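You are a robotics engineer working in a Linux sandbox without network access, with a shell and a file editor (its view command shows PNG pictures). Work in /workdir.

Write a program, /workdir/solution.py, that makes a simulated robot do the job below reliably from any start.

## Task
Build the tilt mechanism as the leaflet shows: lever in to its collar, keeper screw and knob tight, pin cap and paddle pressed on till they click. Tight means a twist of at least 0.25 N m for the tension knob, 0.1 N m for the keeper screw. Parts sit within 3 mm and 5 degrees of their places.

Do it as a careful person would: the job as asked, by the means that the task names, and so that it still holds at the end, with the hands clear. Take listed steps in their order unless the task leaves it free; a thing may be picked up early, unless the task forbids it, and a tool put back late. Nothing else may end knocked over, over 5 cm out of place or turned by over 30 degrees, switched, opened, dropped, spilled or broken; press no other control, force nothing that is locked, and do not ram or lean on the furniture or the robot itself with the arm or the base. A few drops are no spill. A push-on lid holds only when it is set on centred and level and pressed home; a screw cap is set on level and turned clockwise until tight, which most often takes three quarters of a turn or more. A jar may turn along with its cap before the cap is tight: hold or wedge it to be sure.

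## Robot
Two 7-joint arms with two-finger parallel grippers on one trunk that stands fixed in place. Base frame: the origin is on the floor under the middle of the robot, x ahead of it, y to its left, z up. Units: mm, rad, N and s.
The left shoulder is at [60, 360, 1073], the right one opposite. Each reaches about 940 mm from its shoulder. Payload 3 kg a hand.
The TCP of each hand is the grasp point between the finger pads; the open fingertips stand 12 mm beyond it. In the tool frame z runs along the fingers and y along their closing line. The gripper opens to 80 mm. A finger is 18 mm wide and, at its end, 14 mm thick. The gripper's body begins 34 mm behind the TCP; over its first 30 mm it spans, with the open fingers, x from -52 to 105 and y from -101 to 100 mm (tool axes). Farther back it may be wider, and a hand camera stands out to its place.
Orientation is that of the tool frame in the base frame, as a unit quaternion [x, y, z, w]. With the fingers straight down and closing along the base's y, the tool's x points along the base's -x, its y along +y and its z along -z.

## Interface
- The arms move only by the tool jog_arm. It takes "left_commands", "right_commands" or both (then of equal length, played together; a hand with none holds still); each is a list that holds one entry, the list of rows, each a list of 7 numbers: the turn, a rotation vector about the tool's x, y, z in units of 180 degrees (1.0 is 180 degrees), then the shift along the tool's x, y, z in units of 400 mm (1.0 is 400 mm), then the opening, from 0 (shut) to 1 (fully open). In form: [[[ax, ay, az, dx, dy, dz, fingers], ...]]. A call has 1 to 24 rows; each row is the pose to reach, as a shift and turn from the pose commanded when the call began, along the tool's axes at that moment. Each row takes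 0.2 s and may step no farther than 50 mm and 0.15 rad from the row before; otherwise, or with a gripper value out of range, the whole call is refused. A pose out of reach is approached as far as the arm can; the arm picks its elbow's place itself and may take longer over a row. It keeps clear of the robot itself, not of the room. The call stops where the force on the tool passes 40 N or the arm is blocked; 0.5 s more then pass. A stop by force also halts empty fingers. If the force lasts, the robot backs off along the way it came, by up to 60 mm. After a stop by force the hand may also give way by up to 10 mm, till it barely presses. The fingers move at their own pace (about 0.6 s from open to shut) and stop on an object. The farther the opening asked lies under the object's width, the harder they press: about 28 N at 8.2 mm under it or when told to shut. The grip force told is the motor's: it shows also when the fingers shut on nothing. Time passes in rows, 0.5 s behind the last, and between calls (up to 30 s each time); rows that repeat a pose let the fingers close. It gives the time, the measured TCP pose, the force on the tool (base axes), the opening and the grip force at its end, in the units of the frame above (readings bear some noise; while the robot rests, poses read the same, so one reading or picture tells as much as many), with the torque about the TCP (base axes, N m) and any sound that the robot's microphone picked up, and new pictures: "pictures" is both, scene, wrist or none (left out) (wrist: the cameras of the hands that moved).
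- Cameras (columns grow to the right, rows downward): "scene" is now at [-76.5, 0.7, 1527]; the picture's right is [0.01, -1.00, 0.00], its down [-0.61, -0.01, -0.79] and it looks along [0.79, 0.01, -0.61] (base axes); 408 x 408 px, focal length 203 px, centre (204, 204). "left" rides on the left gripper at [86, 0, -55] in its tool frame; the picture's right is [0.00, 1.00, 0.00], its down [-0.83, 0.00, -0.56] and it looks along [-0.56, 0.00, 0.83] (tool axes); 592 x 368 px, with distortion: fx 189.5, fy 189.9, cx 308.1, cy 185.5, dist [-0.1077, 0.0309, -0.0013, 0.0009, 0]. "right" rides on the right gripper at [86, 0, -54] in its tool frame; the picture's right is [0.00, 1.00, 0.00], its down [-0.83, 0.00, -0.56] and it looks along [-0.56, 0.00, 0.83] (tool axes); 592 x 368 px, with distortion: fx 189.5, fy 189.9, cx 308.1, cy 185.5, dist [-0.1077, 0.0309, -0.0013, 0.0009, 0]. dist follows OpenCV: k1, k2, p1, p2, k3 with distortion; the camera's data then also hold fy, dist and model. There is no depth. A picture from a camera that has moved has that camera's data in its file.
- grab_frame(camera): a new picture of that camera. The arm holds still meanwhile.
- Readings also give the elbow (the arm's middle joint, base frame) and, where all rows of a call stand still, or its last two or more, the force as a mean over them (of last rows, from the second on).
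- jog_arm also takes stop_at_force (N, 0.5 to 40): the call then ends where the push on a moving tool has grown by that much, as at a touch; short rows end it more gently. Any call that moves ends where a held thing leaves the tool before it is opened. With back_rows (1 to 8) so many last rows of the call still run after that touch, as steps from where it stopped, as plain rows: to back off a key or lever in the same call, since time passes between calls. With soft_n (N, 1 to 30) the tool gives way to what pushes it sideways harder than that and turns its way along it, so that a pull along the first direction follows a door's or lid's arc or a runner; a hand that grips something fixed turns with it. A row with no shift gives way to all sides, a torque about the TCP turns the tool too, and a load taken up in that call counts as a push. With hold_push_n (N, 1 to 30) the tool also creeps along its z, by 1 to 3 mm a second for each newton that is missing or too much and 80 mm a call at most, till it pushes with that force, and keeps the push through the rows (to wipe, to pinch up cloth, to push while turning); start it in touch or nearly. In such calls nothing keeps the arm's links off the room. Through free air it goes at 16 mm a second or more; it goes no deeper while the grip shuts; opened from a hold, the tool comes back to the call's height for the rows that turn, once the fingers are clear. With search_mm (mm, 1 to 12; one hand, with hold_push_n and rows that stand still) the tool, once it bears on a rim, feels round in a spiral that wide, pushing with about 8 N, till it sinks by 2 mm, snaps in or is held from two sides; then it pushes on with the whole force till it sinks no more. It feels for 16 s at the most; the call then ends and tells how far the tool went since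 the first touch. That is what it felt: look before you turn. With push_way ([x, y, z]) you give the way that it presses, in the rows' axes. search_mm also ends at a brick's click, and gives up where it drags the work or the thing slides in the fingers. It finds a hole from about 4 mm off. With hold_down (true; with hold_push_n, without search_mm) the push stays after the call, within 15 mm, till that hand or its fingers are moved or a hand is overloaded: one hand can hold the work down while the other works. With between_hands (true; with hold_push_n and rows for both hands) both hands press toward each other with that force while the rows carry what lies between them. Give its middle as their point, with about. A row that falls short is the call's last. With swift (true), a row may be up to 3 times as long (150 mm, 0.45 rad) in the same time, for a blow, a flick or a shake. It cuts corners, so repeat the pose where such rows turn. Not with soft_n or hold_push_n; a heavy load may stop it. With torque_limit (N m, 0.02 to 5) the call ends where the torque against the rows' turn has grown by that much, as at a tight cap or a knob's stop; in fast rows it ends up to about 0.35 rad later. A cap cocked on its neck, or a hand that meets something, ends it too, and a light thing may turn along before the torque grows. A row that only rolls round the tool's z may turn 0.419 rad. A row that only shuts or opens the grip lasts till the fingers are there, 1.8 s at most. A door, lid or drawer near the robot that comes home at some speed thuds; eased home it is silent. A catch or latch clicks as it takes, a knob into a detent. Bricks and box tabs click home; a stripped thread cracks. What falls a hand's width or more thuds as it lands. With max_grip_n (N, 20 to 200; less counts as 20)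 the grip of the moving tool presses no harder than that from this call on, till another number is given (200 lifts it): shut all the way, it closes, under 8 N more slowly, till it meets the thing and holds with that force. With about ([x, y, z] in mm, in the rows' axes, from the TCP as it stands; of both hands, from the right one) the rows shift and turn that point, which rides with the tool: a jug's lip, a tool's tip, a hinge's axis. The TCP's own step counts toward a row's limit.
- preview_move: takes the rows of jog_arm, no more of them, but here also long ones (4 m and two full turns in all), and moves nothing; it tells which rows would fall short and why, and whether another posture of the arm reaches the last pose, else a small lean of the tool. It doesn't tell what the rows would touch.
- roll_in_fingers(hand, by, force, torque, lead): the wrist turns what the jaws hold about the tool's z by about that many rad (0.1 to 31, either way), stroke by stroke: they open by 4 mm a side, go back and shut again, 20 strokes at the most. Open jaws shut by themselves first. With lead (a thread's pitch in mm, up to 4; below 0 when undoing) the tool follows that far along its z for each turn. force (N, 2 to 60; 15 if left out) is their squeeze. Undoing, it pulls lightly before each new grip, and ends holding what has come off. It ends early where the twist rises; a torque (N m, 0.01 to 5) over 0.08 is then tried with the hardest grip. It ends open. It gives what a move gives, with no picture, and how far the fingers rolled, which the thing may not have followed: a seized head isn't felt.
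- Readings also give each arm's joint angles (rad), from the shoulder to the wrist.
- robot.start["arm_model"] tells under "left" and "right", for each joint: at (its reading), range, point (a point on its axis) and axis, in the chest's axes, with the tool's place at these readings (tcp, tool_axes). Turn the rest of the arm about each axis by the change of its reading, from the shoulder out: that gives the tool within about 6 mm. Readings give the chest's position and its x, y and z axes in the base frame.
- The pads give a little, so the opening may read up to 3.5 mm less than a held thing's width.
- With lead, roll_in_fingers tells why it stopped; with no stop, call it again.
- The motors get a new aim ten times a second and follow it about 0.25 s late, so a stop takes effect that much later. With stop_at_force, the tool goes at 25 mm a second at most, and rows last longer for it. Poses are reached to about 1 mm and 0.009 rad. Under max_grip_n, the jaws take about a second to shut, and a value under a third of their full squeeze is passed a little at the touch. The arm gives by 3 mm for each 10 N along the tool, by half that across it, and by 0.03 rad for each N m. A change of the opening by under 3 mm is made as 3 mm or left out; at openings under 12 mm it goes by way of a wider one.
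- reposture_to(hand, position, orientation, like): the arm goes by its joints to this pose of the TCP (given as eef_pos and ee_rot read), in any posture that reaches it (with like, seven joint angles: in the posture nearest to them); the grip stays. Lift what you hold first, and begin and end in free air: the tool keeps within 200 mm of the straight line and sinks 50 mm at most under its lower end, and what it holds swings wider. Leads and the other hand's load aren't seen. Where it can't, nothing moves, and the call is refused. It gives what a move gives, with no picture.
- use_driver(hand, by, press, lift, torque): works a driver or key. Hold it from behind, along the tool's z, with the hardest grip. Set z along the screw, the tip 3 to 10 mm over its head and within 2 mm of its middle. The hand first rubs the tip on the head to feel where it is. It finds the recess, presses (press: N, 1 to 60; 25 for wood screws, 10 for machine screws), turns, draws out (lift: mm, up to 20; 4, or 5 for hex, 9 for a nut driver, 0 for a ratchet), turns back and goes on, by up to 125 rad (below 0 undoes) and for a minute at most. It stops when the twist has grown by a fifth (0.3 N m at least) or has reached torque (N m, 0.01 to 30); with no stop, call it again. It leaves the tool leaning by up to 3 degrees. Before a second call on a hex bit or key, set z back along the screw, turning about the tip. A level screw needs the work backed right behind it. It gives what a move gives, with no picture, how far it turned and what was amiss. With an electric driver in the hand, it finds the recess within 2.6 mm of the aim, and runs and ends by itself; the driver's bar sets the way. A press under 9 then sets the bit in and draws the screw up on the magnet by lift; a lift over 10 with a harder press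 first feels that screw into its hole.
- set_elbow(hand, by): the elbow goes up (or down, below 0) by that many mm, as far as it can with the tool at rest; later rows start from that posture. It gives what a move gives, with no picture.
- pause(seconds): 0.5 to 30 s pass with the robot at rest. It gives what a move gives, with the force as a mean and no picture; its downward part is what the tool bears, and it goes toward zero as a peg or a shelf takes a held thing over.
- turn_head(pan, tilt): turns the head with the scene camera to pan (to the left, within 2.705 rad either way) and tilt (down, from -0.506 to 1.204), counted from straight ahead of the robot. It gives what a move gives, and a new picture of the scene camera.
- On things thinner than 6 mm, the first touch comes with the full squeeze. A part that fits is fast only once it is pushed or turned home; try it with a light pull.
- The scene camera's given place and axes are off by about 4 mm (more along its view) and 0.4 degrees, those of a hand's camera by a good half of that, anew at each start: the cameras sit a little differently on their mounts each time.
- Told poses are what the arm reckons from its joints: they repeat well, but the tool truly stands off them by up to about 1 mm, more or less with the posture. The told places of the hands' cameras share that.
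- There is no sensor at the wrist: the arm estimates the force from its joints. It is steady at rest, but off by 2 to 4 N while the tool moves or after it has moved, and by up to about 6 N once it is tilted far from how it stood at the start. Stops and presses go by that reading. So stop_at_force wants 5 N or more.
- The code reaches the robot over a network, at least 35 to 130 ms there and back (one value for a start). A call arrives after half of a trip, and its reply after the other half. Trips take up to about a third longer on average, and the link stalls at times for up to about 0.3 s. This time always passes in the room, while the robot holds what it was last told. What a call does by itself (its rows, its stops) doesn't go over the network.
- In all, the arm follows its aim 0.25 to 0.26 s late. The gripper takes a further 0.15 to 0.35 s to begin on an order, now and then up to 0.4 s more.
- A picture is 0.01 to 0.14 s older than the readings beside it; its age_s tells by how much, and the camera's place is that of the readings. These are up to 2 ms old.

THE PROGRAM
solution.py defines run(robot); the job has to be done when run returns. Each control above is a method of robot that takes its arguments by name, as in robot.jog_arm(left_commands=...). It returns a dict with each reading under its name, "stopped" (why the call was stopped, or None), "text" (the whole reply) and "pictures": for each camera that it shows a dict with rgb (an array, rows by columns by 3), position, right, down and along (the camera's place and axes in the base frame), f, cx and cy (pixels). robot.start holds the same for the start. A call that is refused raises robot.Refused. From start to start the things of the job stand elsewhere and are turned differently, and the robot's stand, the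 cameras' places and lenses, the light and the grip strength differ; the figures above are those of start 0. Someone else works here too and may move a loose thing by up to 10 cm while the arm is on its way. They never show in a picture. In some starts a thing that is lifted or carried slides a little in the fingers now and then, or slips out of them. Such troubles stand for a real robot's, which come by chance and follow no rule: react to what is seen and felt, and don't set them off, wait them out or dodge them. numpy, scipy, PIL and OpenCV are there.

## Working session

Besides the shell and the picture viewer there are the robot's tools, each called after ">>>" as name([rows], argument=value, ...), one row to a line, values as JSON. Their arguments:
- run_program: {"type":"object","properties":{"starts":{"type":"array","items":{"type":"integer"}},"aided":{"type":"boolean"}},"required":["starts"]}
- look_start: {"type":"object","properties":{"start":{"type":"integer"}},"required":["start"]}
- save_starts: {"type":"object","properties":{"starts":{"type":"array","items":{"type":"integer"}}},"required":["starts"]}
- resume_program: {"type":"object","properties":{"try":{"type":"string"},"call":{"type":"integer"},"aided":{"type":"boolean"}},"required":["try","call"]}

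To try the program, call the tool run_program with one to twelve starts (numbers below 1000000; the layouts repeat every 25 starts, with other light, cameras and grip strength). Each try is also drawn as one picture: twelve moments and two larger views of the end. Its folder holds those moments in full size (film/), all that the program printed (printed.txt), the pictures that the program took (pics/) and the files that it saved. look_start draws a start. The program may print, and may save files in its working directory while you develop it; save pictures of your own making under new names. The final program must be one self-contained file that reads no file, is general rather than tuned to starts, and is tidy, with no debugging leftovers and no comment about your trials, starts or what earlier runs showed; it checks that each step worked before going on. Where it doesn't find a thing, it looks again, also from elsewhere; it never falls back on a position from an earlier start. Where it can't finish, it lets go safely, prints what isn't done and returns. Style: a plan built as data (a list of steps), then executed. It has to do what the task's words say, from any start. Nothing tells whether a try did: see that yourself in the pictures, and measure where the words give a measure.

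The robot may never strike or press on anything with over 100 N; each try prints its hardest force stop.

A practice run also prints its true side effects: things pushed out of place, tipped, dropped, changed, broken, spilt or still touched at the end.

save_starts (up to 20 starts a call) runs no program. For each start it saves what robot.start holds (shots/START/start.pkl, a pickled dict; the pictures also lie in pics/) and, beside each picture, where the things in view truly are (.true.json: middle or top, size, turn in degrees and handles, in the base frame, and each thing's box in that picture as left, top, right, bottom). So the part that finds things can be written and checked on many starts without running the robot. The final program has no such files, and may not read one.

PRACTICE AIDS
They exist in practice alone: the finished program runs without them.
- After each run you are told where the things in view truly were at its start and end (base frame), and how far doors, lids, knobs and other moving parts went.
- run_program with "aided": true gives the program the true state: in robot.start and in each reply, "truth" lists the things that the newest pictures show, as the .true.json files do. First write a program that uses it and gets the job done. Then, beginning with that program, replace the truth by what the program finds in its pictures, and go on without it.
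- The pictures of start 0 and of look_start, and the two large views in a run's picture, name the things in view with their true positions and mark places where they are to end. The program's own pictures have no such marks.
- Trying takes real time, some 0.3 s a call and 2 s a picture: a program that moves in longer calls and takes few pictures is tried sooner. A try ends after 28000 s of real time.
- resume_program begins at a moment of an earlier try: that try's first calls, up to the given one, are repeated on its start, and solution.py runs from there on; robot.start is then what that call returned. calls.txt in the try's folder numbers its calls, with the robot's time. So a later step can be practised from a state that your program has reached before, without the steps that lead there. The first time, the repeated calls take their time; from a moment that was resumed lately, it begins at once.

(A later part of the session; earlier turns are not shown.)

>>> run_program(starts=[125,126,127,128,129,130,131,132,133,134,135,145], aided=true)

```text
start 125: the program ran to its end; ended at 1999 s after 925 calls; force stops 0; side effects: none; picture: runs/064_start125/film.png
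truly, at the start (base frame, mm): mechanism plate middle [790.0, 40.0, 790.0], turned -90.0 degrees; rubber stop middle [793.0, 190.0, 756.0], turned -55.0 degrees; rocker housing middle [883.0, 233.0, 787.0], turned 175.0 degrees; pivot pin middle [626.0, 321.0, 763.0], turned -180.0 degrees; tension spring middle [742.0, 238.0, 769.0], turned -172.0 degrees; spring sleeve middle [668.0, 465.0, 764.0], turned -113.0 degrees; spring washer middle [755.0, 325.0, 758.0], turned -90.0 degrees; height lever middle [621.0, -190.0, 763.0], turned -180.0 degrees; lever keeper middle [678.0, -375.0, 769.0], turned 100.0 degrees; short gas lift middle [682.0, -240.0, 777.0], turned 0.0 degrees; pin cap middle [793.0, -341.0, 757.0], turned -54.0 degrees; tension knob middle [799.0, 399.0, 770.0], turned 126.0 degrees; keeper screw middle [626.0, -462.0, 744.0], turned 16.0 degrees; height paddle middle [763.0, -249.0, 757.0], turned 97.0 degrees; cross screwdriver middle [835.0, -250.0, 764.0], turned -90.0 degrees; mechanism parts board middle [760.0, 0.0, 757.0], turned -90.0 degrees
truly, at the end (base frame, mm): mechanism plate middle [705.0, 53.0, 790.0], turned -101.0 degrees; rocker housing middle [720.0, 50.0, 808.0], turned -101.0 degrees; pivot pin middle [711.0, 53.0, 791.0], turned -11.0 degrees; tension spring middle [770.0, 41.0, 794.0], turned 80.0 degrees; spring sleeve middle [770.0, 41.0, 792.0], turned 29.0 degrees; spring washer middle [768.0, 41.0, 816.0], turned -43.0 degrees; height lever middle [648.0, -7.0, 799.0], turned 170.0 degrees; lever keeper middle [640.0, 18.0, 808.0], turned -101.0 degrees; short gas lift middle [681.0, -240.0, 777.0], turned 0.0 degrees; pin cap middle [703.0, 9.0, 791.0], turned 170.0 degrees; tension knob middle [769.0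, 41.0, 840.0], turned 55.0 degrees; keeper screw middle [623.0, 22.0, 810.0], turned 20.0 degrees; height paddle middle [760.0, -250.0, 757.0], turned 89.0 degrees
3   trouble: DROP stop
7   trouble: DROP spring
11   trouble: DROP lever
12   trouble: DROP keeper
14   trouble: DROP screwdriver
14   trouble: the left hand did not get hold of the screwdriver
14   trouble: the left hand did not get hold of the screwdriver
14   trouble: the left hand did not get hold of the screwdriver
14   trouble: the left hand did not get hold of the screwdriver
14   trouble: the left hand did not get hold of the screwdriver
14   trouble: the left hand did not get hold of the screwdriver
18 Not done: tighten the keeper screw; put the screwdriver back; press the paddle on; stand the gas lift in the socket; take the hands away

start 126: the program ran to its end; ended at 1742 s after 813 calls; force stops 0; side effects: tilt knob on the floor; picture: runs/064_start126/film.png
truly, at the start (base frame, mm): mechanism plate middle [787.0, 156.0, 790.0], turned -91.0 degrees; rubber stop middle [672.0, 409.0, 756.0], turned 87.0 degrees; rocker housing middle [745.0, 308.0, 787.0], turned -94.0 degrees; pivot pin middle [628.0, 440.0, 763.0], turned 179.0 degrees; tension spring middle [833.0, 404.0, 769.0], turned -6.0 degrees; spring sleeve middle [731.0, 504.0, 767.0], turned -91.0 degrees; spring washer middle [757.0, 442.0, 758.0], turned -91.0 degrees; height lever middle [614.0, -71.0, 763.0], turned 179.0 degrees; lever keeper middle [735.0, -237.0, 769.0], turned -179.0 degrees; short gas lift middle [674.0, -122.0, 777.0], turned -1.0 degrees; pin cap middle [697.0, -251.0, 757.0], turned -127.0 degrees; tension knob middle [573.0, 552.0, 765.0], turned -74.0 degrees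; keeper screw middle [664.0, -312.0, 753.0], turned 12.0 degrees; height paddle middle [755.0, -132.0, 757.0], turned 93.0 degrees; cross screwdriver middle [827.0, -135.0, 764.0], turned -91.0 degrees; mechanism parts board middle [756.0, 117.0, 757.0], turned -91.0 degrees
truly, at the end (base frame, mm): mechanism plate middle [703.0, 168.0, 790.0], turned -101.0 degrees; rocker housing middle [717.0, 165.0, 808.0], turned -101.0 degrees; tension spring middle [766.0, 155.0, 794.0], turned -46.0 degrees; spring sleeve middle [766.0, 154.0, 792.0], turned 2.0 degrees; spring washer middle [766.0, 155.0, 816.0], turned -67.0 degrees; height lever middle [614.0, -71.0, 763.0], turned 179.0 degrees; lever keeper middle [735.0, -237.0, 769.0], turned -179.0 degrees; short gas lift middle [673.0, -122.0, 777.0], turned -1.0 degrees; pin cap middle [700.0, 125.0, 792.0], turned -12.0 degrees; tension knob middle [735.0, 561.0, 21.0], turned -69.0 degrees; height paddle middle [755.0, -132.0, 757.0], turned 87.0 degrees
3   trouble: DROP stop
3   trouble: the left hand did not get through: stopped in row 14 (left hand): the held thing left the tool; the commanded pose is now the measured one
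5   trouble: DROP pin
8   trouble: DROP sleeve
9   trouble: DROP washer
10   trouble: DROP knob
10   trouble: the left hand has no free way
10   trouble: the knob is not to be found
10   trouble: the knob is not to be found
10   trouble: the knob is not to be found
10   trouble: the knob is not to be found
10   trouble: the knob is not to be found
18 Not done: screw the tension knob on tight; push the lever in to its collar; set the keeper over the lever; set the keeper screw in its hole; tighten the keeper screw; put the screwdriver back; press the paddle on; stand the gas lift in the socket; take the hands away

start 127: the program ran to its end; ended at 1822 s after 846 calls; force stops 0; side effects: none; picture: runs/064_start127/film.png
truly, at the start (base frame, mm): mechanism plate middle [798.0, 141.0, 790.0], turned -89.0 degrees; rubber stop middle [837.0, 315.0, 756.0], turned -48.0 degrees; rocker housing middle [701.0, 299.0, 787.0], turned -89.0 degrees; pivot pin middle [630.0, 419.0, 763.0], turned -179.0 degrees; tension spring middle [845.0, 413.0, 769.0], turned -106.0 degrees; spring sleeve middle [703.0, 543.0, 767.0], turned -46.0 degrees; spring washer middle [759.0, 425.0, 758.0], turned -89.0 degrees; height lever middle [632.0, -92.0, 763.0], turned -179.0 degrees; lever keeper middle [740.0, 9.0, 769.0], turned -149.0 degrees; short gas lift middle [694.0, -141.0, 777.0], turned 1.0 degrees; pin cap middle [732.0, -282.0, 757.0], turned 96.0 degrees; tension knob middle [788.0, 497.0, 770.0], turned -55.0 degrees; keeper screw middle [614.0, -334.0, 753.0], turned 26.0 degrees; height paddle middle [775.0, -149.0, 757.0], turned 95.0 degrees; cross screwdriver middle [847.0, -149.0, 764.0], turned -89.0 degrees; mechanism parts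 board middle [769.0, 100.0, 757.0], turned -89.0 degrees
truly, at the end (base frame, mm): mechanism plate middle [713.0, 154.0, 790.0], turned -99.0 degrees; rocker housing middle [728.0, 152.0, 808.0], turned -99.0 degrees; pivot pin middle [719.0, 155.0, 791.0], turned -8.0 degrees; tension spring middle [777.0, 145.0, 794.0], turned -130.0 degrees; spring sleeve middle [778.0, 144.0, 792.0], turned 68.0 degrees; spring washer middle [777.0, 145.0, 816.0], turned -115.0 degrees; height lever middle [657.0, 94.0, 799.0], turned 171.0 degrees; lever keeper middle [648.0, 119.0, 808.0], turned -99.0 degrees; short gas lift middle [693.0, -141.0, 777.0], turned 1.0 degrees; pin cap middle [713.0, 112.0, 791.0], turned -8.0 degrees; tension knob middle [777.0, 144.0, 840.0], turned -139.0 degrees; keeper screw middle [632.0, 121.0, 810.0], turned 171.0 degrees; height paddle middle [774.0, -149.0, 757.0], turned 89.0 degrees
4   trouble: DROP housing
5   trouble: DROP pin
8   trouble: DROP sleeve
9   trouble: DROP washer
11   trouble: DROP lever
14   trouble: DROP screwdriver
14   trouble: there is no way to take the paddle
14   trouble: there is no way to take the paddle
14   trouble: there is no way to take the paddle
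14   trouble: there is no way to take the paddle
14   trouble: there is no way to take the paddle
14   trouble: there is no way to take the paddle
15   trouble: there is no way to take the paddle
15   trouble: there is no way to take the paddle
18 Not done: tighten the keeper screw; put the screwdriver back; press the paddle on; stand the gas lift in the socket; take the hands away

start 128: the program ran to its end; ended at 1361 s after 556 calls; force stops 0; side effects: tilt pin on the floor; picture: runs/064_start128/film.png
truly, at the start (base frame, mm): mechanism plate middle [778.0, 61.0, 790.0], turned 86.0 degrees; rubber stop middle [829.0, 363.0, 756.0], turned 136.0 degrees; rocker housing middle [701.0, 205.0, 787.0], turned -91.0 degrees; pivot pin middle [634.0, 327.0, 763.0], turned 179.0 degrees; tension spring middle [823.0, 274.0, 769.0], turned -175.0 degrees; spring sleeve middle [854.0, 440.0, 767.0], turned 24.0 degrees; spring washer middle [763.0, 328.0, 758.0], turned -91.0 degrees; height lever middle [619.0, -184.0, 763.0], turned 179.0 degrees; lever keeper middle [721.0, -398.0, 769.0], turned -110.0 degrees; short gas lift middle [679.0, -235.0, 777.0], turned -1.0 degrees; pin cap middle [750.0, -346.0, 757.0], turned -91.0 degrees; tension knob middle [617.0, 430.0, 770.0], turned -41.0 degrees; keeper screw middle [552.0, -212.0, 744.0], turned -31.0 degrees; height paddle middle [760.0, -246.0, 757.0], turned 92.0 degrees; cross screwdriver middle [832.0, -248.0, 764.0], turned -91.0 degrees; mechanism parts board middle [762.0, 3.0, 757.0], turned -91.0 degrees
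truly, at the end (base frame, mm): mechanism plate middle [707.0, 61.0, 790.0], turned -101.0 degrees; rocker housing middle [721.0, 58.0, 808.0], turned -101.0 degrees; pivot pin middle [446.0, 269.0, 6.0], turned 165.0 degrees; tension spring middle [823.0, 274.0, 769.0], turned -175.0 degrees; spring sleeve middle [854.0, 440.0, 767.0], turned 24.0 degrees; spring washer middle [763.0, 328.0, 758.0], turned -91.0 degrees; height lever middle [619.0, -184.0, 763.0], turned 179.0 degrees; lever keeper middle [721.0, -398.0, 769.0], turned -110.0 degrees; short gas lift middle [679.0, -235.0, 777.0], turned -2.0 degrees; pin cap middle [750.0, -346.0, 757.0], turned -91.0 degrees; tension knob middle [633.0, 548.0, 761.0], turned 18.0 degrees; keeper screw middle [552.0, -212.0, 744.0], turned -31.0 degrees; height paddle middle [760.0, -246.0, 757.0], turned 88.0 degrees
3   trouble: DROP stop
4   trouble: DROP housing
5   trouble: DROP pin
5   trouble: there is no way to take the pin
5   trouble: the right hand did not get hold of the pin
5   trouble: there is no way to take the pin
5   trouble: there is no way to take the pin
5   trouble: there is no way to take the pin
5   trouble: there is no way to take the pin
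18 Not done: push the pivot pin through; press the pin cap on; set the spring over the stud; set the sleeve over the spring; lay the washer on the spring; screw the tension knob on tight; push the lever in to its collar; set the keeper over the lever; set the keeper screw in its hole; tighten the keeper screw; put the screwdriver back; press the paddle on; stand the gas lift in the socket; take the hands away

start 129: the program ran to its end; ended at 1644 s after 699 calls; force stops 1, the hardest at 52 N; side effects: tilt screw on the floor; picture: runs/064_start129/film.png
truly, at the start (base frame, mm): mechanism plate middle [797.0, 143.0, 790.0], turned -89.0 degrees; rubber stop middle [677.0, 261.0, 756.0], turned -46.0 degrees; rocker housing middle [711.0, 320.0, 787.0], turned -89.0 degrees; pivot pin middle [627.0, 421.0, 763.0], turned -179.0 degrees; tension spring middle [823.0, 278.0, 769.0], turned -116.0 degrees; spring sleeve middle [801.0, 515.0, 767.0], turned -76.0 degrees; spring washer middle [756.0, 427.0, 758.0], turned -89.0 degrees; height lever middle [632.0, -90.0, 763.0], turned -179.0 degrees; lever keeper middle [713.0, -304.0, 769.0], turned -89.0 degrees; short gas lift middle [695.0, -139.0, 777.0], turned 1.0 degrees; pin cap middle [815.0, -296.0, 757.0], turned 156.0 degrees; tension knob middle [601.0, 508.0, 770.0], turned -87.0 degrees; height paddle middle [776.0, -146.0, 757.0], turned 95.0 degrees; cross screwdriver middle [848.0, -146.0, 764.0], turned -89.0 degrees; mechanism parts board middle [768.0, 103.0, 757.0], turned -89.0 degrees
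truly, at the end (base frame, mm): mechanism plate middle [711.0, 155.0, 790.0], turned -99.0 degrees; rocker housing middle [726.0, 153.0, 808.0], turned -99.0 degrees; pivot pin middle [718.0, 155.0, 791.0], turned 171.0 degrees; tension spring middle [775.0, 146.0, 794.0], turned 83.0 degrees; spring sleeve middle [775.0, 145.0, 792.0], turned -62.0 degrees; spring washer middle [775.0, 145.0, 816.0], turned -36.0 degrees; height lever middle [654.0, 95.0, 799.0], turned -2.0 degrees; lever keeper middle [646.0, 120.0, 808.0], turned -99.0 degrees; short gas lift middle [693.0, -139.0, 777.0], turned 1.0 degrees; pin cap middle [711.0, 112.0, 791.0], turned -9.0 degrees; tension knob middle [775.0, 145.0, 840.0], turned -84.0 degrees; height paddle middle [776.0, -146.0, 757.0], turned 104.0 degrees
1   trouble: the left hand did not get through: stopped in row 12 (left hand): the held thing left the tool; the commanded pose is now the measured one
4   trouble: DROP housing
5   trouble: DROP pin
6   trouble: DROP cap
7   trouble: DROP spring
8   trouble: the left hand did not get through: stopped in row 21 (left hand): the held thing left the tool; the commanded pose is now the measured one
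9   trouble: DROP washer
13   trouble: DROP screw
13   trouble: the right hand has no place to look from
13   trouble: the right hand has no place to look from
13   trouble: the right hand has no place to look from
13   trouble: the right hand has no place to look from
13   trouble: the right hand has no place to look from
13   trouble: the right hand has no place to look from
18 Not done: set the keeper screw in its hole; tighten the keeper screw; put the screwdriver back; press the paddle on; stand the gas lift in the socket; take the hands away

start 130: the program ran to its end; ended at 1662 s after 820 calls; force stops 0; side effects: none; picture: runs/064_start130/film.png
truly, at the start (base frame, mm): mechanism plate middle [801.0, 56.0, 790.0], turned 90.0 degrees; rubber stop middle [872.0, 332.0, 756.0], turned 140.0 degrees; rocker housing middle [704.0, 193.0, 787.0], turned -91.0 degrees; pivot pin middle [636.0, 315.0, 763.0], turned 179.0 degrees; tension spring middle [890.0, 245.0, 769.0], turned -18.0 degrees; spring sleeve middle [611.0, 455.0, 764.0], turned -32.0 degrees; spring washer middle [765.0, 317.0, 758.0], turned -91.0 degrees; height lever middle [625.0, -196.0, 763.0], turned 179.0 degrees; lever keeper middle [737.0, -393.0, 769.0], turned -27.0 degrees; short gas lift middle [686.0, -247.0, 777.0], turned 0.0 degrees; pin cap middle [780.0, -404.0, 757.0], turned -160.0 degrees; tension knob middle [764.0, 434.0, 770.0], turned -114.0 degrees; keeper screw middle [617.0, -352.0, 753.0], turned 146.0 degrees; height paddle middle [767.0, -257.0, 757.0], turned 94.0 degrees; cross screwdriver middle [839.0, -259.0, 764.0], turned -91.0 degrees; mechanism parts board middle [767.0, -8.0, 757.0], turned -91.0 degrees
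truly, at the end (base frame, mm): mechanism plate middle [711.0, 48.0, 790.0], turned -101.0 degrees; rocker housing middle [726.0, 45.0, 808.0], turned -100.0 degrees; tension spring middle [775.0, 37.0, 794.0], turned -55.0 degrees; spring sleeve middle [550.0, 490.0, 763.0], turned 7.0 degrees; spring washer middle [765.0, 317.0, 758.0], turned -90.0 degrees; height lever middle [625.0, -197.0, 763.0], turned 179.0 degrees; lever keeper middle [737.0, -393.0, 769.0], turned -27.0 degrees; short gas lift middle [685.0, -247.0, 777.0], turned -1.0 degrees; pin cap middle [709.0, 4.0, 791.0], turned -11.0 degrees; tension knob middle [764.0, 434.0, 770.0], turned -114.0 degrees; keeper screw middle [617.0, -352.0, 753.0], turned 146.0 degrees; height paddle middle [767.0, -257.0, 757.0], turned 102.0 degrees
4   trouble: DROP housing
5   trouble: DROP pin
6   trouble: DROP cap
7   trouble: DROP spring
8   trouble: DROP sleeve
8   trouble: the sleeve is not to be found
8   trouble: the sleeve is not to be found
8   trouble: the sleeve is not to be found
8   trouble: the sleeve is not to be found
8   trouble: the sleeve is not to be found
8   trouble: the sleeve is not to be found
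18 Not done: set the sleeve over the spring; lay the washer on the spring; screw the tension knob on tight; push the lever in to its collar; set the keeper over the lever; set the keeper screw in its hole; tighten the keeper screw; put the screwdriver back; press the paddle on; stand the gas lift in the socket; take the hands away

start 131: the program ran to its end; ended at 2258 s after 975 calls; force stops 0; side effects: none; picture: runs/064_start131/film.png
truly, at the start (base frame, mm): mechanism plate middle [790.0, 90.0, 790.0], turned -90.0 degrees; rubber stop middle [666.0, 316.0, 756.0], turned -2.0 degrees; rocker housing middle [695.0, 250.0, 787.0], turned -90.0 degrees; pivot pin middle [626.0, 371.0, 763.0], turned -180.0 degrees; tension spring middle [805.0, 368.0, 769.0], turned -98.0 degrees; spring sleeve middle [839.0, 483.0, 767.0], turned 41.0 degrees; spring washer middle [755.0, 375.0, 758.0], turned -90.0 degrees; height lever middle [621.0, -140.0, 763.0], turned -180.0 degrees; lever keeper middle [793.0, -112.0, 769.0], turned 176.0 degrees; short gas lift middle [682.0, -190.0, 777.0], turned 0.0 degrees; pin cap middle [780.0, -302.0, 757.0], turned 22.0 degrees; tension knob middle [662.0, 516.0, 765.0], turned 74.0 degrees; keeper screw middle [577.0, -279.0, 744.0], turned 148.0 degrees; height paddle middle [763.0, -199.0, 757.0], turned 94.0 degrees; cross screwdriver middle [835.0, -200.0, 764.0], turned -90.0 degrees; mechanism parts board middle [760.0, 50.0, 757.0], turned -90.0 degrees
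truly, at the end (base frame, mm): mechanism plate middle [704.0, 99.0, 790.0], turned -100.0 degrees; rocker housing middle [719.0, 97.0, 808.0], turned -100.0 degrees; pivot pin middle [710.0, 100.0, 791.0], turned -10.0 degrees; tension spring middle [768.0, 88.0, 794.0], turned -137.0 degrees; spring sleeve middle [768.0, 88.0, 792.0], turned -88.0 degrees; spring washer middle [768.0, 89.0, 816.0], turned -114.0 degrees; height lever middle [647.0, 39.0, 799.0], turned 171.0 degrees; lever keeper middle [639.0, 64.0, 808.0], turned -101.0 degrees; short gas lift middle [684.0, 102.0, 921.0], turned -22.0 degrees; pin cap middle [703.0, 57.0, 791.0], turned 170.0 degrees; tension knob middle [768.0, 88.0, 840.0], turned -25.0 degrees; keeper screw middle [623.0, 67.0, 804.0], turned -102.0 degrees; height paddle middle [626.0, -86.0, 797.0], turned 5.0 degrees
3   trouble: the stop is no longer where it was
3   trouble: DROP stop
11   trouble: DROP lever
12   trouble: DROP keeper
12   trouble: the keeper does not go in
14   trouble: DROP screwdriver
14   trouble: the screwdriver does not sit straight in the left hand
18 The tilt mechanism is built.

start 132: the program ran to its end; ended at 2098 s after 888 calls; force stops 0; side effects: none; picture: runs/064_start132/film.png
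truly, at the start (base frame, mm): mechanism plate middle [790.0, 40.0, 790.0], turned -90.0 degrees; rubber stop middle [875.0, 160.0, 756.0], turned -20.0 degrees; rocker housing middle [728.0, 210.0, 787.0], turned -120.0 degrees; pivot pin middle [626.0, 321.0, 763.0], turned -180.0 degrees; tension spring middle [685.0, 328.0, 769.0], turned -90.0 degrees; spring sleeve middle [650.0, 423.0, 767.0], turned -44.0 degrees; spring washer middle [755.0, 325.0, 758.0], turned -90.0 degrees; height lever middle [621.0, -190.0, 763.0], turned -180.0 degrees; lever keeper middle [694.0, -386.0, 769.0], turned 63.0 degrees; short gas lift middle [682.0, -240.0, 777.0], turned 0.0 degrees; pin cap middle [766.0, -178.0, 757.0], turned 175.0 degrees; tension knob middle [847.0, 422.0, 770.0], turned -44.0 degrees; keeper screw middle [702.0, -436.0, 753.0], turned 141.0 degrees; height paddle middle [763.0, -249.0, 757.0], turned 94.0 degrees; cross screwdriver middle [835.0, -250.0, 764.0], turned -90.0 degrees; mechanism parts board middle [760.0, 0.0, 757.0], turned -90.0 degrees
truly, at the end (base frame, mm): mechanism plate middle [704.0, 50.0, 790.0], turned -101.0 degrees; rocker housing middle [718.0, 48.0, 808.0], turned -101.0 degrees; pivot pin middle [710.0, 50.0, 791.0], turned -11.0 degrees; spring sleeve middle [769.0, 39.0, 792.0], turned 95.0 degrees; spring washer middle [767.0, 38.0, 816.0], turned -115.0 degrees; height lever middle [646.0, -8.0, 799.0], turned 165.0 degrees; lever keeper middle [638.0, 17.0, 808.0], turned -103.0 degrees; short gas lift middle [684.0, 55.0, 921.0], turned 91.0 degrees; pin cap middle [701.0, 7.0, 791.0], turned 169.0 degrees; tension knob middle [767.0, 38.0, 840.0], turned -28.0 degrees; keeper screw middle [621.0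, 20.0, 804.0], turned -39.0 degrees; height paddle middle [622.0, -133.0, 797.0], turned 15.0 degrees
3   trouble: DROP stop
5   trouble: DROP pin
5   trouble: DROP spring
6   trouble: DROP cap
10   trouble: DROP knob
11   trouble: DROP lever
13   trouble: DROP screw
14   trouble: DROP screwdriver
16   trouble: DROP paddle
17   trouble: DROP gas lift
18 The tilt mechanism is built.

start 133: the program ran to its end; ended at 2310 s after 993 calls; force stops 0; side effects: none; picture: runs/064_start133/film.png
truly, at the start (base frame, mm): mechanism plate middle [822.0, 128.0, 790.0], turned -91.0 degrees; rubber stop middle [822.0, 295.0, 756.0], turned -95.0 degrees; rocker housing middle [695.0, 300.0, 787.0], turned -90.0 degrees; pivot pin middle [626.0, 421.0, 763.0], turned -180.0 degrees; tension spring middle [836.0, 383.0, 769.0], turned 147.0 degrees; spring sleeve middle [633.0, 523.0, 767.0], turned 38.0 degrees; spring washer middle [755.0, 425.0, 758.0], turned -90.0 degrees; height lever middle [621.0, -90.0, 763.0], turned -180.0 degrees; lever keeper middle [688.0, -281.0, 769.0], turned 87.0 degrees; short gas lift middle [682.0, -140.0, 777.0], turned 0.0 degrees; pin cap middle [775.0, -82.0, 757.0], turned -156.0 degrees; tension knob middle [762.0, 538.0, 770.0], turned 33.0 degrees; height paddle middle [763.0, -149.0, 757.0], turned 96.0 degrees; cross screwdriver middle [835.0, -150.0, 764.0], turned -90.0 degrees
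truly, at the end (base frame, mm): mechanism plate middle [706.0, 154.0, 790.0], turned -100.0 degrees; rocker housing middle [720.0, 152.0, 808.0], turned -100.0 degrees; tension spring middle [769.0, 143.0, 794.0], turned 104.0 degrees; spring sleeve middle [770.0, 142.0, 792.0], turned 156.0 degrees; spring washer middle [769.0, 142.0, 816.0], turned -130.0 degrees; height lever middle [648.0, 95.0, 799.0], turned 170.0 degrees; lever keeper middle [640.0, 120.0, 808.0], turned -102.0 degrees; short gas lift middle [685.0, 158.0, 921.0], turned 29.0 degrees; pin cap middle [704.0, 112.0, 791.0], turned -10.0 degrees; tension knob middle [770.0, 143.0, 840.0], turned 98.0 degrees; keeper screw middle [624.0, 123.0, 804.0], turned 163.0 degrees; height paddle middle [626.0, -31.0, 797.0], turned 96.0 degrees
4   trouble: DROP housing
5   trouble: DROP sleeve
7   trouble: the spring did not stay in the left hand
10   trouble: the left hand did not get through: stopped in row 7 (left hand): the held thing left the tool; the commanded pose is now the measured one
11   trouble: DROP lever
12   trouble: DROP keeper
14   trouble: DROP screwdriver
14   trouble: DROP laid
17   trouble: DROP gas lift
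18 The tilt mechanism is built.

start 134: the program ran to its end; ended at 1666 s after 810 calls; force stops 0; side effects: tilt sleeve on the floor; picture: runs/064_start134/film.png
truly, at the start (base frame, mm): mechanism plate middle [790.0, 90.0, 790.0], turned -90.0 degrees; rubber stop middle [687.0, 220.0, 756.0], turned -64.0 degrees; rocker housing middle [858.0, 242.0, 787.0], turned -96.0 degrees; pivot pin middle [626.0, 371.0, 763.0], turned -180.0 degrees; tension spring middle [810.0, 378.0, 769.0], turned 109.0 degrees; spring sleeve middle [576.0, 263.0, 765.0], turned -79.0 degrees; spring washer middle [755.0, 375.0, 758.0], turned -90.0 degrees; height lever middle [621.0, -140.0, 763.0], turned -180.0 degrees; lever keeper middle [687.0, -321.0, 769.0], turned 103.0 degrees; short gas lift middle [682.0, -190.0, 777.0], turned 0.0 degrees; pin cap middle [787.0, -136.0, 757.0], turned -179.0 degrees; tension knob middle [787.0, 462.0, 770.0], turned -113.0 degrees; keeper screw middle [616.0, -390.0, 753.0], turned -169.0 degrees; height paddle middle [763.0, -199.0, 757.0], turned 96.0 degrees; cross screwdriver middle [835.0, -200.0, 764.0], turned -90.0 degrees; mechanism parts board middle [760.0, 50.0, 757.0], turned -90.0 degrees
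truly, at the end (base frame, mm): mechanism plate middle [705.0, 104.0, 790.0], turned -100.0 degrees; rocker housing middle [719.0, 101.0, 808.0], turned -100.0 degrees; tension spring middle [769.0, 92.0, 794.0], turned 54.0 degrees; spring sleeve middle [425.0, 865.0, 18.0], turned -129.0 degrees; spring washer middle [756.0, 375.0, 758.0], turned -89.0 degrees; height lever middle [621.0, -140.0, 763.0], turned 180.0 degrees; lever keeper middle [687.0, -321.0, 769.0], turned 103.0 degrees; short gas lift middle [681.0, -190.0, 777.0], turned 0.0 degrees; pin cap middle [704.0, 61.0, 791.0], turned 170.0 degrees; tension knob middle [787.0, 462.0, 770.0], turned -113.0 degrees; height paddle middle [763.0, -199.0, 757.0], turned 102.0 degrees
3   trouble: DROP stop
4   trouble: DROP housing
5   trouble: DROP pin
6   trouble: DROP cap
8   trouble: DROP sleeve
8   trouble: the sleeve is not to be found
8   trouble: the sleeve is not to be found
8   trouble: the sleeve is not to be found
8   trouble: the sleeve is not to be found
8   trouble: the sleeve is not to be found
8   trouble: the sleeve is not to be found
18 Not done: set the sleeve over the spring; lay the washer on the spring; screw the tension knob on tight; push the lever in to its collar; set the keeper over the lever; set the keeper screw in its hole; tighten the keeper screw; put the screwdriver back; press the paddle on; stand the gas lift in the socket; take the hands away

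start 135: the program ran to its end; ended at 2813 s after 1218 calls; force stops 0; side effects: none; picture: runs/064_start135/film.png
truly, at the start (base frame, mm): mechanism plate middle [838.0, 19.0, 790.0], turned -170.0 degrees; rubber stop middle [656.0, 120.0, 756.0], turned -17.0 degrees; rocker housing middle [695.0, 200.0, 787.0], turned -90.0 degrees; pivot pin middle [626.0, 321.0, 763.0], turned -180.0 degrees; tension spring middle [820.0, 357.0, 769.0], turned 137.0 degrees; spring sleeve middle [672.0, 445.0, 767.0], turned 139.0 degrees; spring washer middle [755.0, 325.0, 758.0], turned -90.0 degrees; height lever middle [621.0, -190.0, 763.0], turned -180.0 degrees; lever keeper middle [765.0, -408.0, 769.0], turned -44.0 degrees; short gas lift middle [682.0, -240.0, 777.0], turned 0.0 degrees; pin cap middle [781.0, -342.0, 757.0], turned -54.0 degrees; tension knob middle [753.0, 405.0, 770.0], turned -90.0 degrees; keeper screw middle [572.0, -258.0, 744.0], turned 90.0 degrees; height paddle middle [763.0, -249.0, 757.0], turned 97.0 degrees; cross screwdriver middle [835.0, -250.0, 764.0], turned -90.0 degrees
truly, at the end (base frame, mm): mechanism plate middle [705.0, 54.0, 790.0], turned -100.0 degrees; rocker housing middle [719.0, 50.0, 808.0], turned -100.0 degrees; pivot pin middle [711.0, 54.0, 791.0], turned 170.0 degrees; tension spring middle [769.0, 43.0, 794.0], turned 157.0 degrees; spring sleeve middle [770.0, 43.0, 792.0], turned -50.0 degrees; spring washer middle [768.0, 43.0, 816.0], turned -1.0 degrees; height lever middle [648.0, -6.0, 799.0], turned 167.0 degrees; lever keeper middle [640.0, 19.0, 808.0], turned -101.0 degrees; short gas lift middle [685.0, 56.0, 921.0], turned -29.0 degrees; pin cap middle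 [704.0, 11.0, 791.0], turned 170.0 degrees; tension knob middle [769.0, 42.0, 840.0], turned -147.0 degrees; keeper screw middle [623.0, 22.0, 804.0], turned 163.0 degrees; height paddle middle [627.0, -132.0, 797.0], turned 163.0 degrees
4   trouble: DROP housing
9   trouble: DROP washer
10   trouble: DROP knob
14   trouble: DROP screwdriver
14   trouble: the screwdriver is not to be found
14   trouble: the screwdriver is not to be found
14   trouble: the screwdriver is not to be found
17   trouble: DROP gas lift
18 The tilt mechanism is built.

start 145: the program ran to its end; ended at 2225 s after 967 calls; force stops 0; side effects: none; picture: runs/064_start145/film.png
truly, at the start (base frame, mm): mechanism plate middle [813.0, 128.0, 790.0], turned -96.0 degrees; rubber stop middle [837.0, 477.0, 756.0], turned 70.0 degrees; rocker housing middle [676.0, 305.0, 787.0], turned 106.0 degrees; pivot pin middle [626.0, 421.0, 763.0], turned -180.0 degrees; tension spring middle [838.0, 323.0, 769.0], turned 62.0 degrees; spring sleeve middle [791.0, 535.0, 767.0], turned -158.0 degrees; spring washer middle [755.0, 425.0, 758.0], turned -90.0 degrees; height lever middle [621.0, -90.0, 763.0], turned -180.0 degrees; lever keeper middle [835.0, -302.0, 769.0], turned 50.0 degrees; short gas lift middle [682.0, -140.0, 777.0], turned 0.0 degrees; pin cap middle [778.0, -309.0, 757.0], turned 138.0 degrees; tension knob middle [568.0, 527.0, 765.0], turned 91.0 degrees; keeper screw middle [582.0, -314.0, 748.0], turned 142.0 degrees; height paddle middle [763.0, -149.0, 757.0], turned 96.0 degrees; cross screwdriver middle [835.0, -150.0, 764.0], turned -90.0 degrees; mechanism parts board middle [760.0, 100.0, 757.0], turned -90.0 degrees
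truly, at the end (base frame, mm): mechanism plate middle [706.0, 155.0, 790.0], turned -100.0 degrees; rocker housing middle [721.0, 152.0, 808.0], turned -100.0 degrees; tension spring middle [771.0, 143.0, 794.0], turned 33.0 degrees; spring sleeve middle [771.0, 142.0, 792.0], turned 101.0 degrees; spring washer middle [770.0, 143.0, 816.0], turned 50.0 degrees; height lever middle [649.0, 95.0, 799.0], turned 174.0 degrees; lever keeper middle [640.0, 121.0, 808.0], turned -102.0 degrees; short gas lift middle [687.0, 159.0, 921.0], turned -74.0 degrees; pin cap middle [704.0, 113.0, 791.0], turned -11.0 degrees; tension knob middle [770.0, 143.0, 840.0], turned 48.0 degrees; keeper screw middle [624.0, 124.0, 804.0], turned -41.0 degrees; height paddle middle [626.0, -30.0, 797.0], turned 160.0 degrees
1   trouble: DROP housing
5   trouble: DROP pin
7   trouble: DROP spring
9   trouble: DROP washer
11   trouble: DROP lever
12   trouble: DROP keeper
13   trouble: DROP screw
14   trouble: DROP screwdriver
17   trouble: DROP gas lift
18 The tilt mechanism is built.
```

```bash
cd /workdir; export OMP_NUM_THREADS=1; cat > dev/tr.sh <<'E'
#!/bin/sh
# tr.sh RUN NAME [from] [n]: events about a part from its drop on
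awk -v f=${3:-0} '$1>=f' /workdir/runs/$1/log.txt | grep -E "(SCRUT|CONFIRM|PICK|DROPPED|LOAD|FIT refit) $2 |TROUBLE|PICK" | awk '/DROPPED '"$2"' /{p=1} p||'${3:-0}'>0' | sed 's/, /,/g; s/  */ /g; s/TROUBLE \(.*\) [a-z_>]*$/TR \1/' | cut -c1-${W:-140} | head -${4:-30}
E
sh dev/tr.sh 064_start125 screwdriver 0 22; echo; sh dev/tr.sh 064_start127 screwdriver 0 12;  echo; sh dev/tr.sh 064_start128 pin 0 40
```

```text
 607 1419.6 DROPPED screwdriver [833.3,-213.2,890.3]
 607 1419.6 TR DROP screwdriver
 617 1437.4 SCRUT screwdriver [615,617] sup 0.40 err[4.6,0.2,-1.2] tilt 125 [800.0,-267.0,759.0] [-0.25,0.97,0.07]
 619 1450.2 SCRUT screwdriver [615,617,619] sup 0.37 err[3.2,-0.6,2.4] tilt 125 [798.0,-268.0,762.0] [-0.23,0.97,0.07]
 619 1450.2 CONFIRM screwdriver True sup 0.37 err[3.2,-0.6,2.4] tilt 125 z [-0.23,0.97,0.07]
 619 1450.2 PICK screwdriver right grip 3 w 33 lean 15 cost 5.3 to [680.0,-130.0,920.0]
 623 1470.6 FIT refit screwdriver shots [623] sup 0.41 n 101 moved [-0.4,-0.5,-0.0] turned [0.0,0.0,1.0] err[2.8,-1.1,2.4] tilt 125
 630 1482.5 LOAD screwdriver moved [0.4,-0.3,0.5] err[3.2,-4.5,2.2] tilt 118
 652 1518.2 TR the left hand did not get hold of the screwdriver
 656 1527.3 LOAD screwdriver moved [-0.0,-0.2,-0.8] err[3.3,-3.1,4.3] tilt 128
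 669 1552.7 CONFIRM screwdriver True sup 0.40 err[3.0,-1.1,-0.2] tilt 137 z [-0.01,1.0,0.07]
 669 1552.7 PICK screwdriver right grip 0 w 33 lean 21 cost 0.5 to [680.0,-130.0,920.0]
 673 1558.1 FIT refit screwdriver shots [673] sup 0.32 n 85 moved [-0.2,1.3,0.0] turned [0.0,-0.0,0.2] err[2.7,0.2,-0.2] tilt 137
 679 1568.1 LOAD screwdriver moved [0.5,-2.0,1.9] err[3.5,-1.8,1.2] tilt 123
 700 1601.7 TR the left hand did not get hold of the screwdriver
 704 1610.9 LOAD screwdriver moved [-0.1,-0.1,0.5] err[4.0,-0.6,3.1] tilt 136
 717 1636.2 CONFIRM screwdriver True sup 0.43 err[3.2,-0.6,-0.2] tilt 137 z [0.0,1.0,0.07]
 717 1636.2 PICK screwdriver right grip 0 w 33 lean 21 cost 0.5 to [680.0,-130.0,920.0]
 721 1641.3 FIT refit screwdriver shots [721] sup 0.34 n 87 moved [-0.7,1.2,0.0] turned [0.0,0.0,-0.2] err[2.5,0.5,-0.2] tilt 137
 727 1651.4 LOAD screwdriver moved [-0.1,-2.3,2.4] err[2.8,-2.0,1.7] tilt 123
 748 1685.4 TR the left hand did not get hold of the screwdriver
 752 1694.5 LOAD screwdriver moved [-0.2,-0.4,0.6] err[1.5,-1.8,2.9] tilt 136

 583 1278.5 DROPPED screwdriver [851.2,-162.7,847.2]
 583 1278.5 TR DROP screwdriver
 593 1296.9 SCRUT screwdriver [591,593] sup 0.42 err[3.0,0.6,2.3] tilt 137 [819.0,-184.0,761.0] [-0.19,0.98,0.06]
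 595 1309.5 SCRUT screwdriver [591,593,595] sup 0.42 err[3.5,0.7,3.1] tilt 137 [819.0,-184.0,762.0] [-0.19,0.98,0.06]
 595 1309.5 CONFIRM screwdriver True sup 0.42 err[3.5,0.7,1.3] tilt 137 z [-0.19,0.98,0.07]
 600 1329.5 TR there is no way to take the paddle
 608 1343.5 CONFIRM screwdriver True sup 0.43 err[3.6,0.1,1.3] tilt 137 z [-0.19,0.98,0.07]
 613 1354.4 TR there is no way to take the paddle
 621 1369.0 CONFIRM screwdriver True sup 0.46 err[3.7,0.5,1.3] tilt 137 z [-0.19,0.98,0.07]
 653 1434.1 TR there is no way to take the paddle
 661 1448.6 CONFIRM screwdriver True sup 0.47 err[3.5,0.4,1.3] tilt 137 z [-0.19,0.98,0.07]
 696 1520.9 TR there is no way to take the paddle

 224 456.3 DROPPED pin [611.2,370.9,886.7]
 224 456.3 TR DROP pin
 233 471.9 SCRUT pin [231,233] sup 0.04 err[141.6,38.6,744.2] tilt 93 STALE [588.0,308.0,750.0] [0.05,0.99,0.14]
 233 471.9 CONFIRM pin False sup 0.04 z 
 241 486.2 SCRUT pin [239,241] sup 0.14 err[139.9,32.6,752.1] tilt 93 STALE [586.0,302.0,758.0] [0.02,1.0,-0.03]
 243 493.9 SCRUT pin [239,241,243] sup 0.04 err[141.1,40.0,745.5] tilt 93 STALE [587.0,309.0,751.0] [0.0,0.99,0.12]
 243 493.9 CONFIRM pin False sup 0.04 z 
 252 510.8 SCRUT pin [250,252] sup 0.07 err[139.3,-3.1,740.4] tilt 93 STALE [585.0,266.0,746.0] [-0.08,-1.0,-0.0]
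 252 510.8 CONFIRM pin False sup 0.07 z 
 261 530.3 SCRUT pin [259,261] sup 0.10 err[180.2,190.4,742.5] tilt 93 STALE [626.0,459.0,748.0] [-1.0,0.02,0.0]
 264 541.4 SCRUT pin [259,261,264] sup 0.08 err[181.7,190.4,742.3] tilt 93 STALE [628.0,459.0,748.0] [-1.0,0.02,0.0]
 264 541.4 CONFIRM pin False sup 0.08 z 
 309 642.6 SCRUT pin [307,309] sup 0.12 err[128.4,-679.5,741.4] tilt 93 STALE [574.0,-411.0,747.0] [-0.02,-1.0,-0.0]
 313 658.1 SCRUT pin [307,309,313] sup 0.06 err[128.1,-679.8,741.9] tilt 93 STALE [574.0,-411.0,748.0] [-0.02,-1.0,0.0]
 313 658.1 CONFIRM pin False sup 0.06 z 
 326 689.3 SCRUT pin [324,326] sup 0.15 err[243.4,-718.3,744.1] tilt 93 STALE [689.0,-449.0,750.0] [-0.99,-0.01,0.1]
 329 700.5 SCRUT pin [324,326,329] sup 0.18 err[251.8,-719.3,741.2] tilt 93 STALE [698.0,-450.0,747.0] [-1.0,-0.04,0.04]
 329 700.5 CONFIRM pin False sup 0.18 z 
 333 713.4 SCRUT pin [331,333] sup 0.19 err[266.8,-718.6,743.5] tilt 93 STALE [713.0,-450.0,749.0] [-1.0,-0.01,0.1]
 336 724.9 SCRUT pin [331,333,336] sup 0.24 err[266.1,-719.6,741.3] tilt 93 STALE [712.0,-451.0,747.0] [-1.0,-0.04,0.04]
 336 724.9 CONFIRM pin True sup 0.24 err[266.1,-719.6,740.2] tilt 93 STALE z [-1.0,-0.04,0.05]
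 336 724.9 TR there is no way to take the pin
 345 755.2 SCRUT pin [343,345] sup 0.24 err[265.6,-719.1,742.5] tilt 93 [712.0,-450.0,748.0] [-1.0,-0.04,0.08]
 348 763.5 SCRUT pin [343,345,348] sup 0.16 err[324.0,-719.7,741.9] tilt 93 [770.0,-451.0,748.0] [-1.0,-0.02,0.05]
 348 763.5 CONFIRM pin False sup 0.16 z 
 358 788.3 SCRUT pin [356,358] sup 0.25 err[202.5,-718.7,743.9] tilt 93 [649.0,-450.0,750.0] [0.99,-0.08,0.08]
 360 799.3 SCRUT pin [356,358,360] sup 0.15 err[206.7,-717.3,742.0] tilt 93 [653.0,-448.0,748.0] [1.0,-0.02,0.0]
 360 799.3 CONFIRM pin False sup 0.15 z 
 364 813.1 SCRUT pin [362,364] sup 0.10 err[163.9,-716.7,742.2] tilt 93 [610.0,-448.0,748.0] [-1.0,0.02,0.01]
 366 822.0 SCRUT pin [362,364,366] sup 0.18 err[110.3,-808.0,768.5] tilt 93 [556.0,-539.0,775.0] [-0.24,0.79,-0.57]
 366 822.0 CONFIRM pin False sup 0.18 z 
 375 845.4 SCRUT pin [373,375] sup 0.18 err[276.8,-718.3,741.5] tilt 93 [723.0,-449.0,748.0] [1.0,-0.02,0.0]
 377 855.6 SCRUT pin [373,375,377] sup 0.17 err[286.6,-719.5,740.9] tilt 93 [733.0,-450.0,747.0] [1.0,-0.07,0.04]
 377 855.6 CONFIRM pin False sup 0.17 z 
 382 872.1 SCRUT pin [380,382] sup 0.17 err[246.7,-717.9,742.1] tilt 93 [693.0,-449.0,748.0] [1.0,-0.02,0.0]
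 384 882.6 SCRUT pin [380,382,384] sup 0.21 err[287.8,-719.1,743.1] tilt 93 [734.0,-450.0,749.0] [-1.0,-0.02,0.08]
 384 882.6 CONFIRM pin True sup 0.21 err[287.8,-719.1,743.1] tilt 93 z [-1.0,-0.02,0.08]
 384 882.6 PICK pin right grip 189 w 16 lean 6 cost 14.3 to [744.5,287.7,752.8]
 387 897.7 FIT refit pin shots [387] sup 0.30 n 124 moved [-0.2,0.6,-0.0] turned [-0.0,0.0,-1.4] err[287.6,-718.5,743.1] tilt 93
 392 907.8 TR the right hand did not get hold of the pin
```

```bash
cd /workdir; export OMP_NUM_THREADS=1; W=190 sh dev/lg.sh 064_start125 640 657 | grep -v LOOK | cut -c1-200; sed -n '/^def hand_over/,/^def stroke/p' src/h_steps.py; sed -n '/def bears/,/^$/p' src/d_hand.py
```

```text
640 1499.1 l {3,saf: 8} p [680.3,13.5,1028.7] z [0,-0.78,-0.62] F [-3.0,-0.1,-1.0] op 46.3 take_driver>hand_over>feel
641 1500.7 l {3} p [680.3,13.8,1028.8] z [0,-0.78,-0.62] F [-2.7,-0.4,-1.0] op 33.0 take_driver>hand_over>fingers
642 1502.4 l {3} p [680.3,13.8,1028.8] z [0,-0.78,-0.62] F [-2.8,-0.5,-1.0] op 46.1 take_driver>hand_over>fingers
643 1503.8 l {4,saf: 8} p [680.7,13.2,1029.0] z [0,-0.78,-0.62] F [-1.4,1.2,0.6] op 46.1 take_driver>hand_over>feel
644 1505.5 l {3} p [680.7,13.5,1029.0] z [0,-0.78,-0.62] F [-1.5,1.2,0.8] op 32.8 take_driver>hand_over>fingers
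645 1506.9 l {3} p [680.7,13.5,1029.0] z [0,-0.78,-0.62] F [-1.4,1.3,0.7] op 45.6 take_driver>hand_over>fingers
646 1508.3 l {4,saf: 8} p [681.0,13.4,1028.9] z [0,-0.78,-0.62] F [-1.5,0.8,-0.6] op 45.6 take_driver>hand_over>feel
647 1509.8 l {3} p [681.0,13.4,1028.9] z [0,-0.78,-0.62] F [-1.7,0.8,-0.5] op 32.1 take_driver>hand_over>fingers
648 1511.2 l {3} p [681.0,13.4,1028.8] z [0,-0.78,-0.62] F [-1.6,0.7,-0.5] op 46.1 take_driver>hand_over>fingers
649 1512.3 l {3,saf: 8} p [680.3,13.0,1028.8] z [-0.01,-0.78,-0.62] F [-0.7,-0.4,-0.9] op 46.1 take_driver>hand_over>feel
650 1513.9 l {3} p [680.4,13.2,1028.6] z [-0.01,-0.78,-0.62] F [-0.5,-0.3,-0.7] op 33.5 take_driver>hand_over>fingers
651 1515.5 l {3} p [680.4,13.2,1028.6] z [-0.01,-0.78,-0.62] F [-0.6,-0.3,-0.7] op 46.5 take_driver>hand_over>fingers
652 1518.2 l {11,saf: 15} p [680.9,56.4,1062.1] z [-0.01,-0.79,-0.61] F [-1.3,0.3,-0.7] op 46.5 take_driver>hand_over>feel
 652 1518.2 TROUBLE the left hand did not get hold of the screwdriver drive_screw>take_driver>hand_over
 652 1518.2 PRINT trouble: the left hand did not get hold of the screwdriver
 652 1518.2 PRINT tighten the keeper screw
 652 1518.2 ==== STEP -1 resume cpu 171
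 653 1520.0 r {6} p [680.3,-19.0,1018.8] z [0,0.71,-0.71] F [3.4,-1.1,-2.4] op 30.4 resume>recover>pinches
654 1522.3 r {8} p [782.9,-143.4,868.8] z [0,0.39,-0.92] F [3.1,-2.4,-1.2] op 30.4 approach>travel>follow
655 1527.3 r {4,saf: np.float64(13.870000000000001)} p [833.4,-205.0,793.2] z [0,0.21,-0.98] F [1.9,-0.6,-1.7] op 30.4 approach>travel>follow
 656 1527.3 FIT check_load screwdriver shots [656] sup 0.32 n 103 moved [0.1,-0.3,-0.7] turned [0,0,-0.0] err[3.3,-3.1,4.3] tilt 128
 656 1527.3 LOAD screwdriver moved [0,-0.2,-0.8] err[3.3,-3.1,4.3] tilt 128
657 1530.1 r {12,saf: 5} p [834.3,-203.8,777.8] z [-0.01,0.21,-0.98] F [3.6,-0.7,-0.8] op 30.2 STOP:row 11: TOUCH put_down>set_down>feel
def hand_over(bench, giver, choices):
    """Passes the screwdriver to the other hand, which takes it in one of the given grips."""
    taker = giver.other
    bench.park(taker)
    bench.travel(giver, MEETING @ giver.grip.pose)
    shots = [giver.look()]
    check_load(bench, giver, shots[0])
    ways = [[bench.pose(DRIVER) @ grip.pose @ shift(0, 0, -out) for out in (0, 25, 55)] for grip in choices]
    best, _ = bench.rate(taker, ways, 46, bench.cloud(taker), [grip.cost for grip in choices])
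    if best is None:
        raise Trouble("there is no room to pass the screwdriver")
    bench.travel(taker, ways[best][-1], 46)
    shots.append(taker.look())
    shots[1].blockers.append((giver.shape(), giver.pose))
    pose = fit(SHAPES[DRIVER], bench.pose(DRIVER), shots, (1.5, 1.5, 1.5, 1, 1, 1)).pose
    for roll in (0, 7.5, -7.5, 15, -15, 0):  # the opening tells when the pads lie on the flats of the handle
        grip = replace(choices[best], pose=turn(Z, roll) @ choices[best].pose)
        taker.fingers(46)
        if not taker.feel(pose @ grip.pose, force=8, step=5):
            taker.fingers(0)
        if not grip.width + 0.6 < taker.opening < 38:
            break
    if not taker.bears(grip):
        taker.fingers(46)
        taker.feel(ways[best][-1], force=15, step=5)
        raise Trouble(f"the {taker.name} hand did not get hold of the screwdriver")
    taker.held, taker.move, taker.grip = DRIVER, replace(giver.move, grip=grip), grip
    giver.grip = replace(giver.grip, width=38)
    let_go(giver)
    giver.line(giver.aim @ shift(0, 0, -50), step=15)
    bench.park(giver)


def sight_tip(hand):
    """Measures where the screwdriver's tip is: how far out by a touch on the board below, and how far aside by sight."""
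    touched, length = hand.feel(shift(0, 0, -70) @ hand.aim, force=5), hand.pose[2, 3] - BOARD
    hand.line(shift(0, 0, 45) @ hand.aim, step=10)
    tip = find_tip(hand.look(), length) if touched and hand.bears(hand.grip) else None
    if tip is not None:
        hand.grip = replace(hand.grip, pose=shift(-hand.move.grip.pose[:3, 3]) @ hand.move.grip.pose @ swing(tip, Z) @ shift(-tip))
    return tip


def reseat(hand, tip):
    """Stands the screwdriver on its tip and brings the hand over it; with a soft grip, rocks the hand down the handle."""
    hand.line(shift(0, 0, -35) @ hand.aim, step=10)
    hand.feel(shift(0, 0, -25) @ hand.aim, force=5)
    hand.line(hand.aim @ shift(tip[0], tip[1], 2), step=1.5)
    for _ in range(6):
        if tip[2] > SLID_OUT and hand.pose[2, 3] - BOARD > SLID_OUT - 4 and hand.bears(hand.grip):
            hand.rows([hand.aim @ turn(Y, 6 * np.sin(k * np.pi / 4)) for k in range(1, 17)], hold_push_n=20, max_grip_n=20)
    hand.rows([hand.aim] * 3, max_grip_n=200)
    hand.rise(12)


def true_up(bench, hand):
    """Finds the screwdriver's tip over a free spot, and reseats it if it points far aside or has slid out."""
    spots = apply(bench.board, list(itertools.product(range(-70, 1, 10), range(100, 390, 10), [0])))
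    spot = spots[cKDTree(bench.points(DRIVER)[:, :2]).query(spots[:, :2])[0].argmax()]
    bench.park(hand.other)
    approach(bench, hand, Place(shift(spot), np.outer((20, 25), Z), 0))
    tip = sight_tip(hand)
    for _ in range(2):
        if tip is not None and (norm(tip[:2] / (7, 4)) > 1 or tip[2] > SLID_OUT):
            reseat(hand, tip)
            tip = sight_tip(hand)
    return tip is not None and norm(tip[:2]) < 12 and tip[2] < SLID_OUT + 6


def lay_driver(bench, hand):
    """For a screwdriver that has slid down in the left hand: stands its tip on the board, leans it over and lets go."""
    spot = apply(bench.board, (-65, 220, 0))
    hand.grip = replace(hand.grip, pose=shift(0, 0, 216 - hand.grip.pose[2, 3]) @ hand.grip.pose, width=45)
    bench.park(hand.other)
    bench.travel(hand, shift(spot + 245 * Z) @ turn(Z, 90) @ DOWN)
    hand.feel(shift(0, 0, -90) @ hand.aim, force=5, step=3)
    hand.feel(*(about(shift(0, 0, 2) @ hand.aim, spot, turn(X, -degrees)) for degrees in range(5, 71, 5)), force=12, step=5)
    bench.poses[DRIVER] = shift(spot + 102 * Y) @ turn(Z, 90) @ resting(DRIVER, *PARTS[DRIVER].rests[0])
    let_go(hand)


def pick_driver(bench):
    """Ends with the screwdriver in the right hand; where that cannot get at it, the left one passes it over."""
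    if fetch(bench, DRIVER, on_floor(MEETING)).hand is bench.left:
        hand_over(bench, bench.left, FROM_ASIDE)


def take_driver(bench):
    """Ends with the screwdriver held from behind by the left hand."""
    if bench.left.held != DRIVER:
        pick_driver(bench)
        lay = bench.right.move.source
        flats = inv(lay) @ frame(lay[:3, 2], lay[:3, 3])
        hand_over(bench, bench.right, [replace(grip, pose=flats @ grip.pose) for grip in FROM_BEHIND])
    if not true_up(bench, bench.left):
        if bench.left.bears(bench.left.grip):
            return_driver(bench)
        raise Trouble("the screwdriver does not sit straight in the left hand")


def screw_top(bench):
    """The top of the keeper screw's head, once it is driven home."""
    return bench.seat("screw") @ shift(0, 0, SHAPES["screw"].size[2])


def stroke(bench, hand, stray):
    def bears(self, grip):
        """Whether the load is still there, with the opening that the grip should have."""
        return not self.lost and max(grip.width - grip.doubt - 4.5, 0.8) < self.opening < grip.width + 3
```

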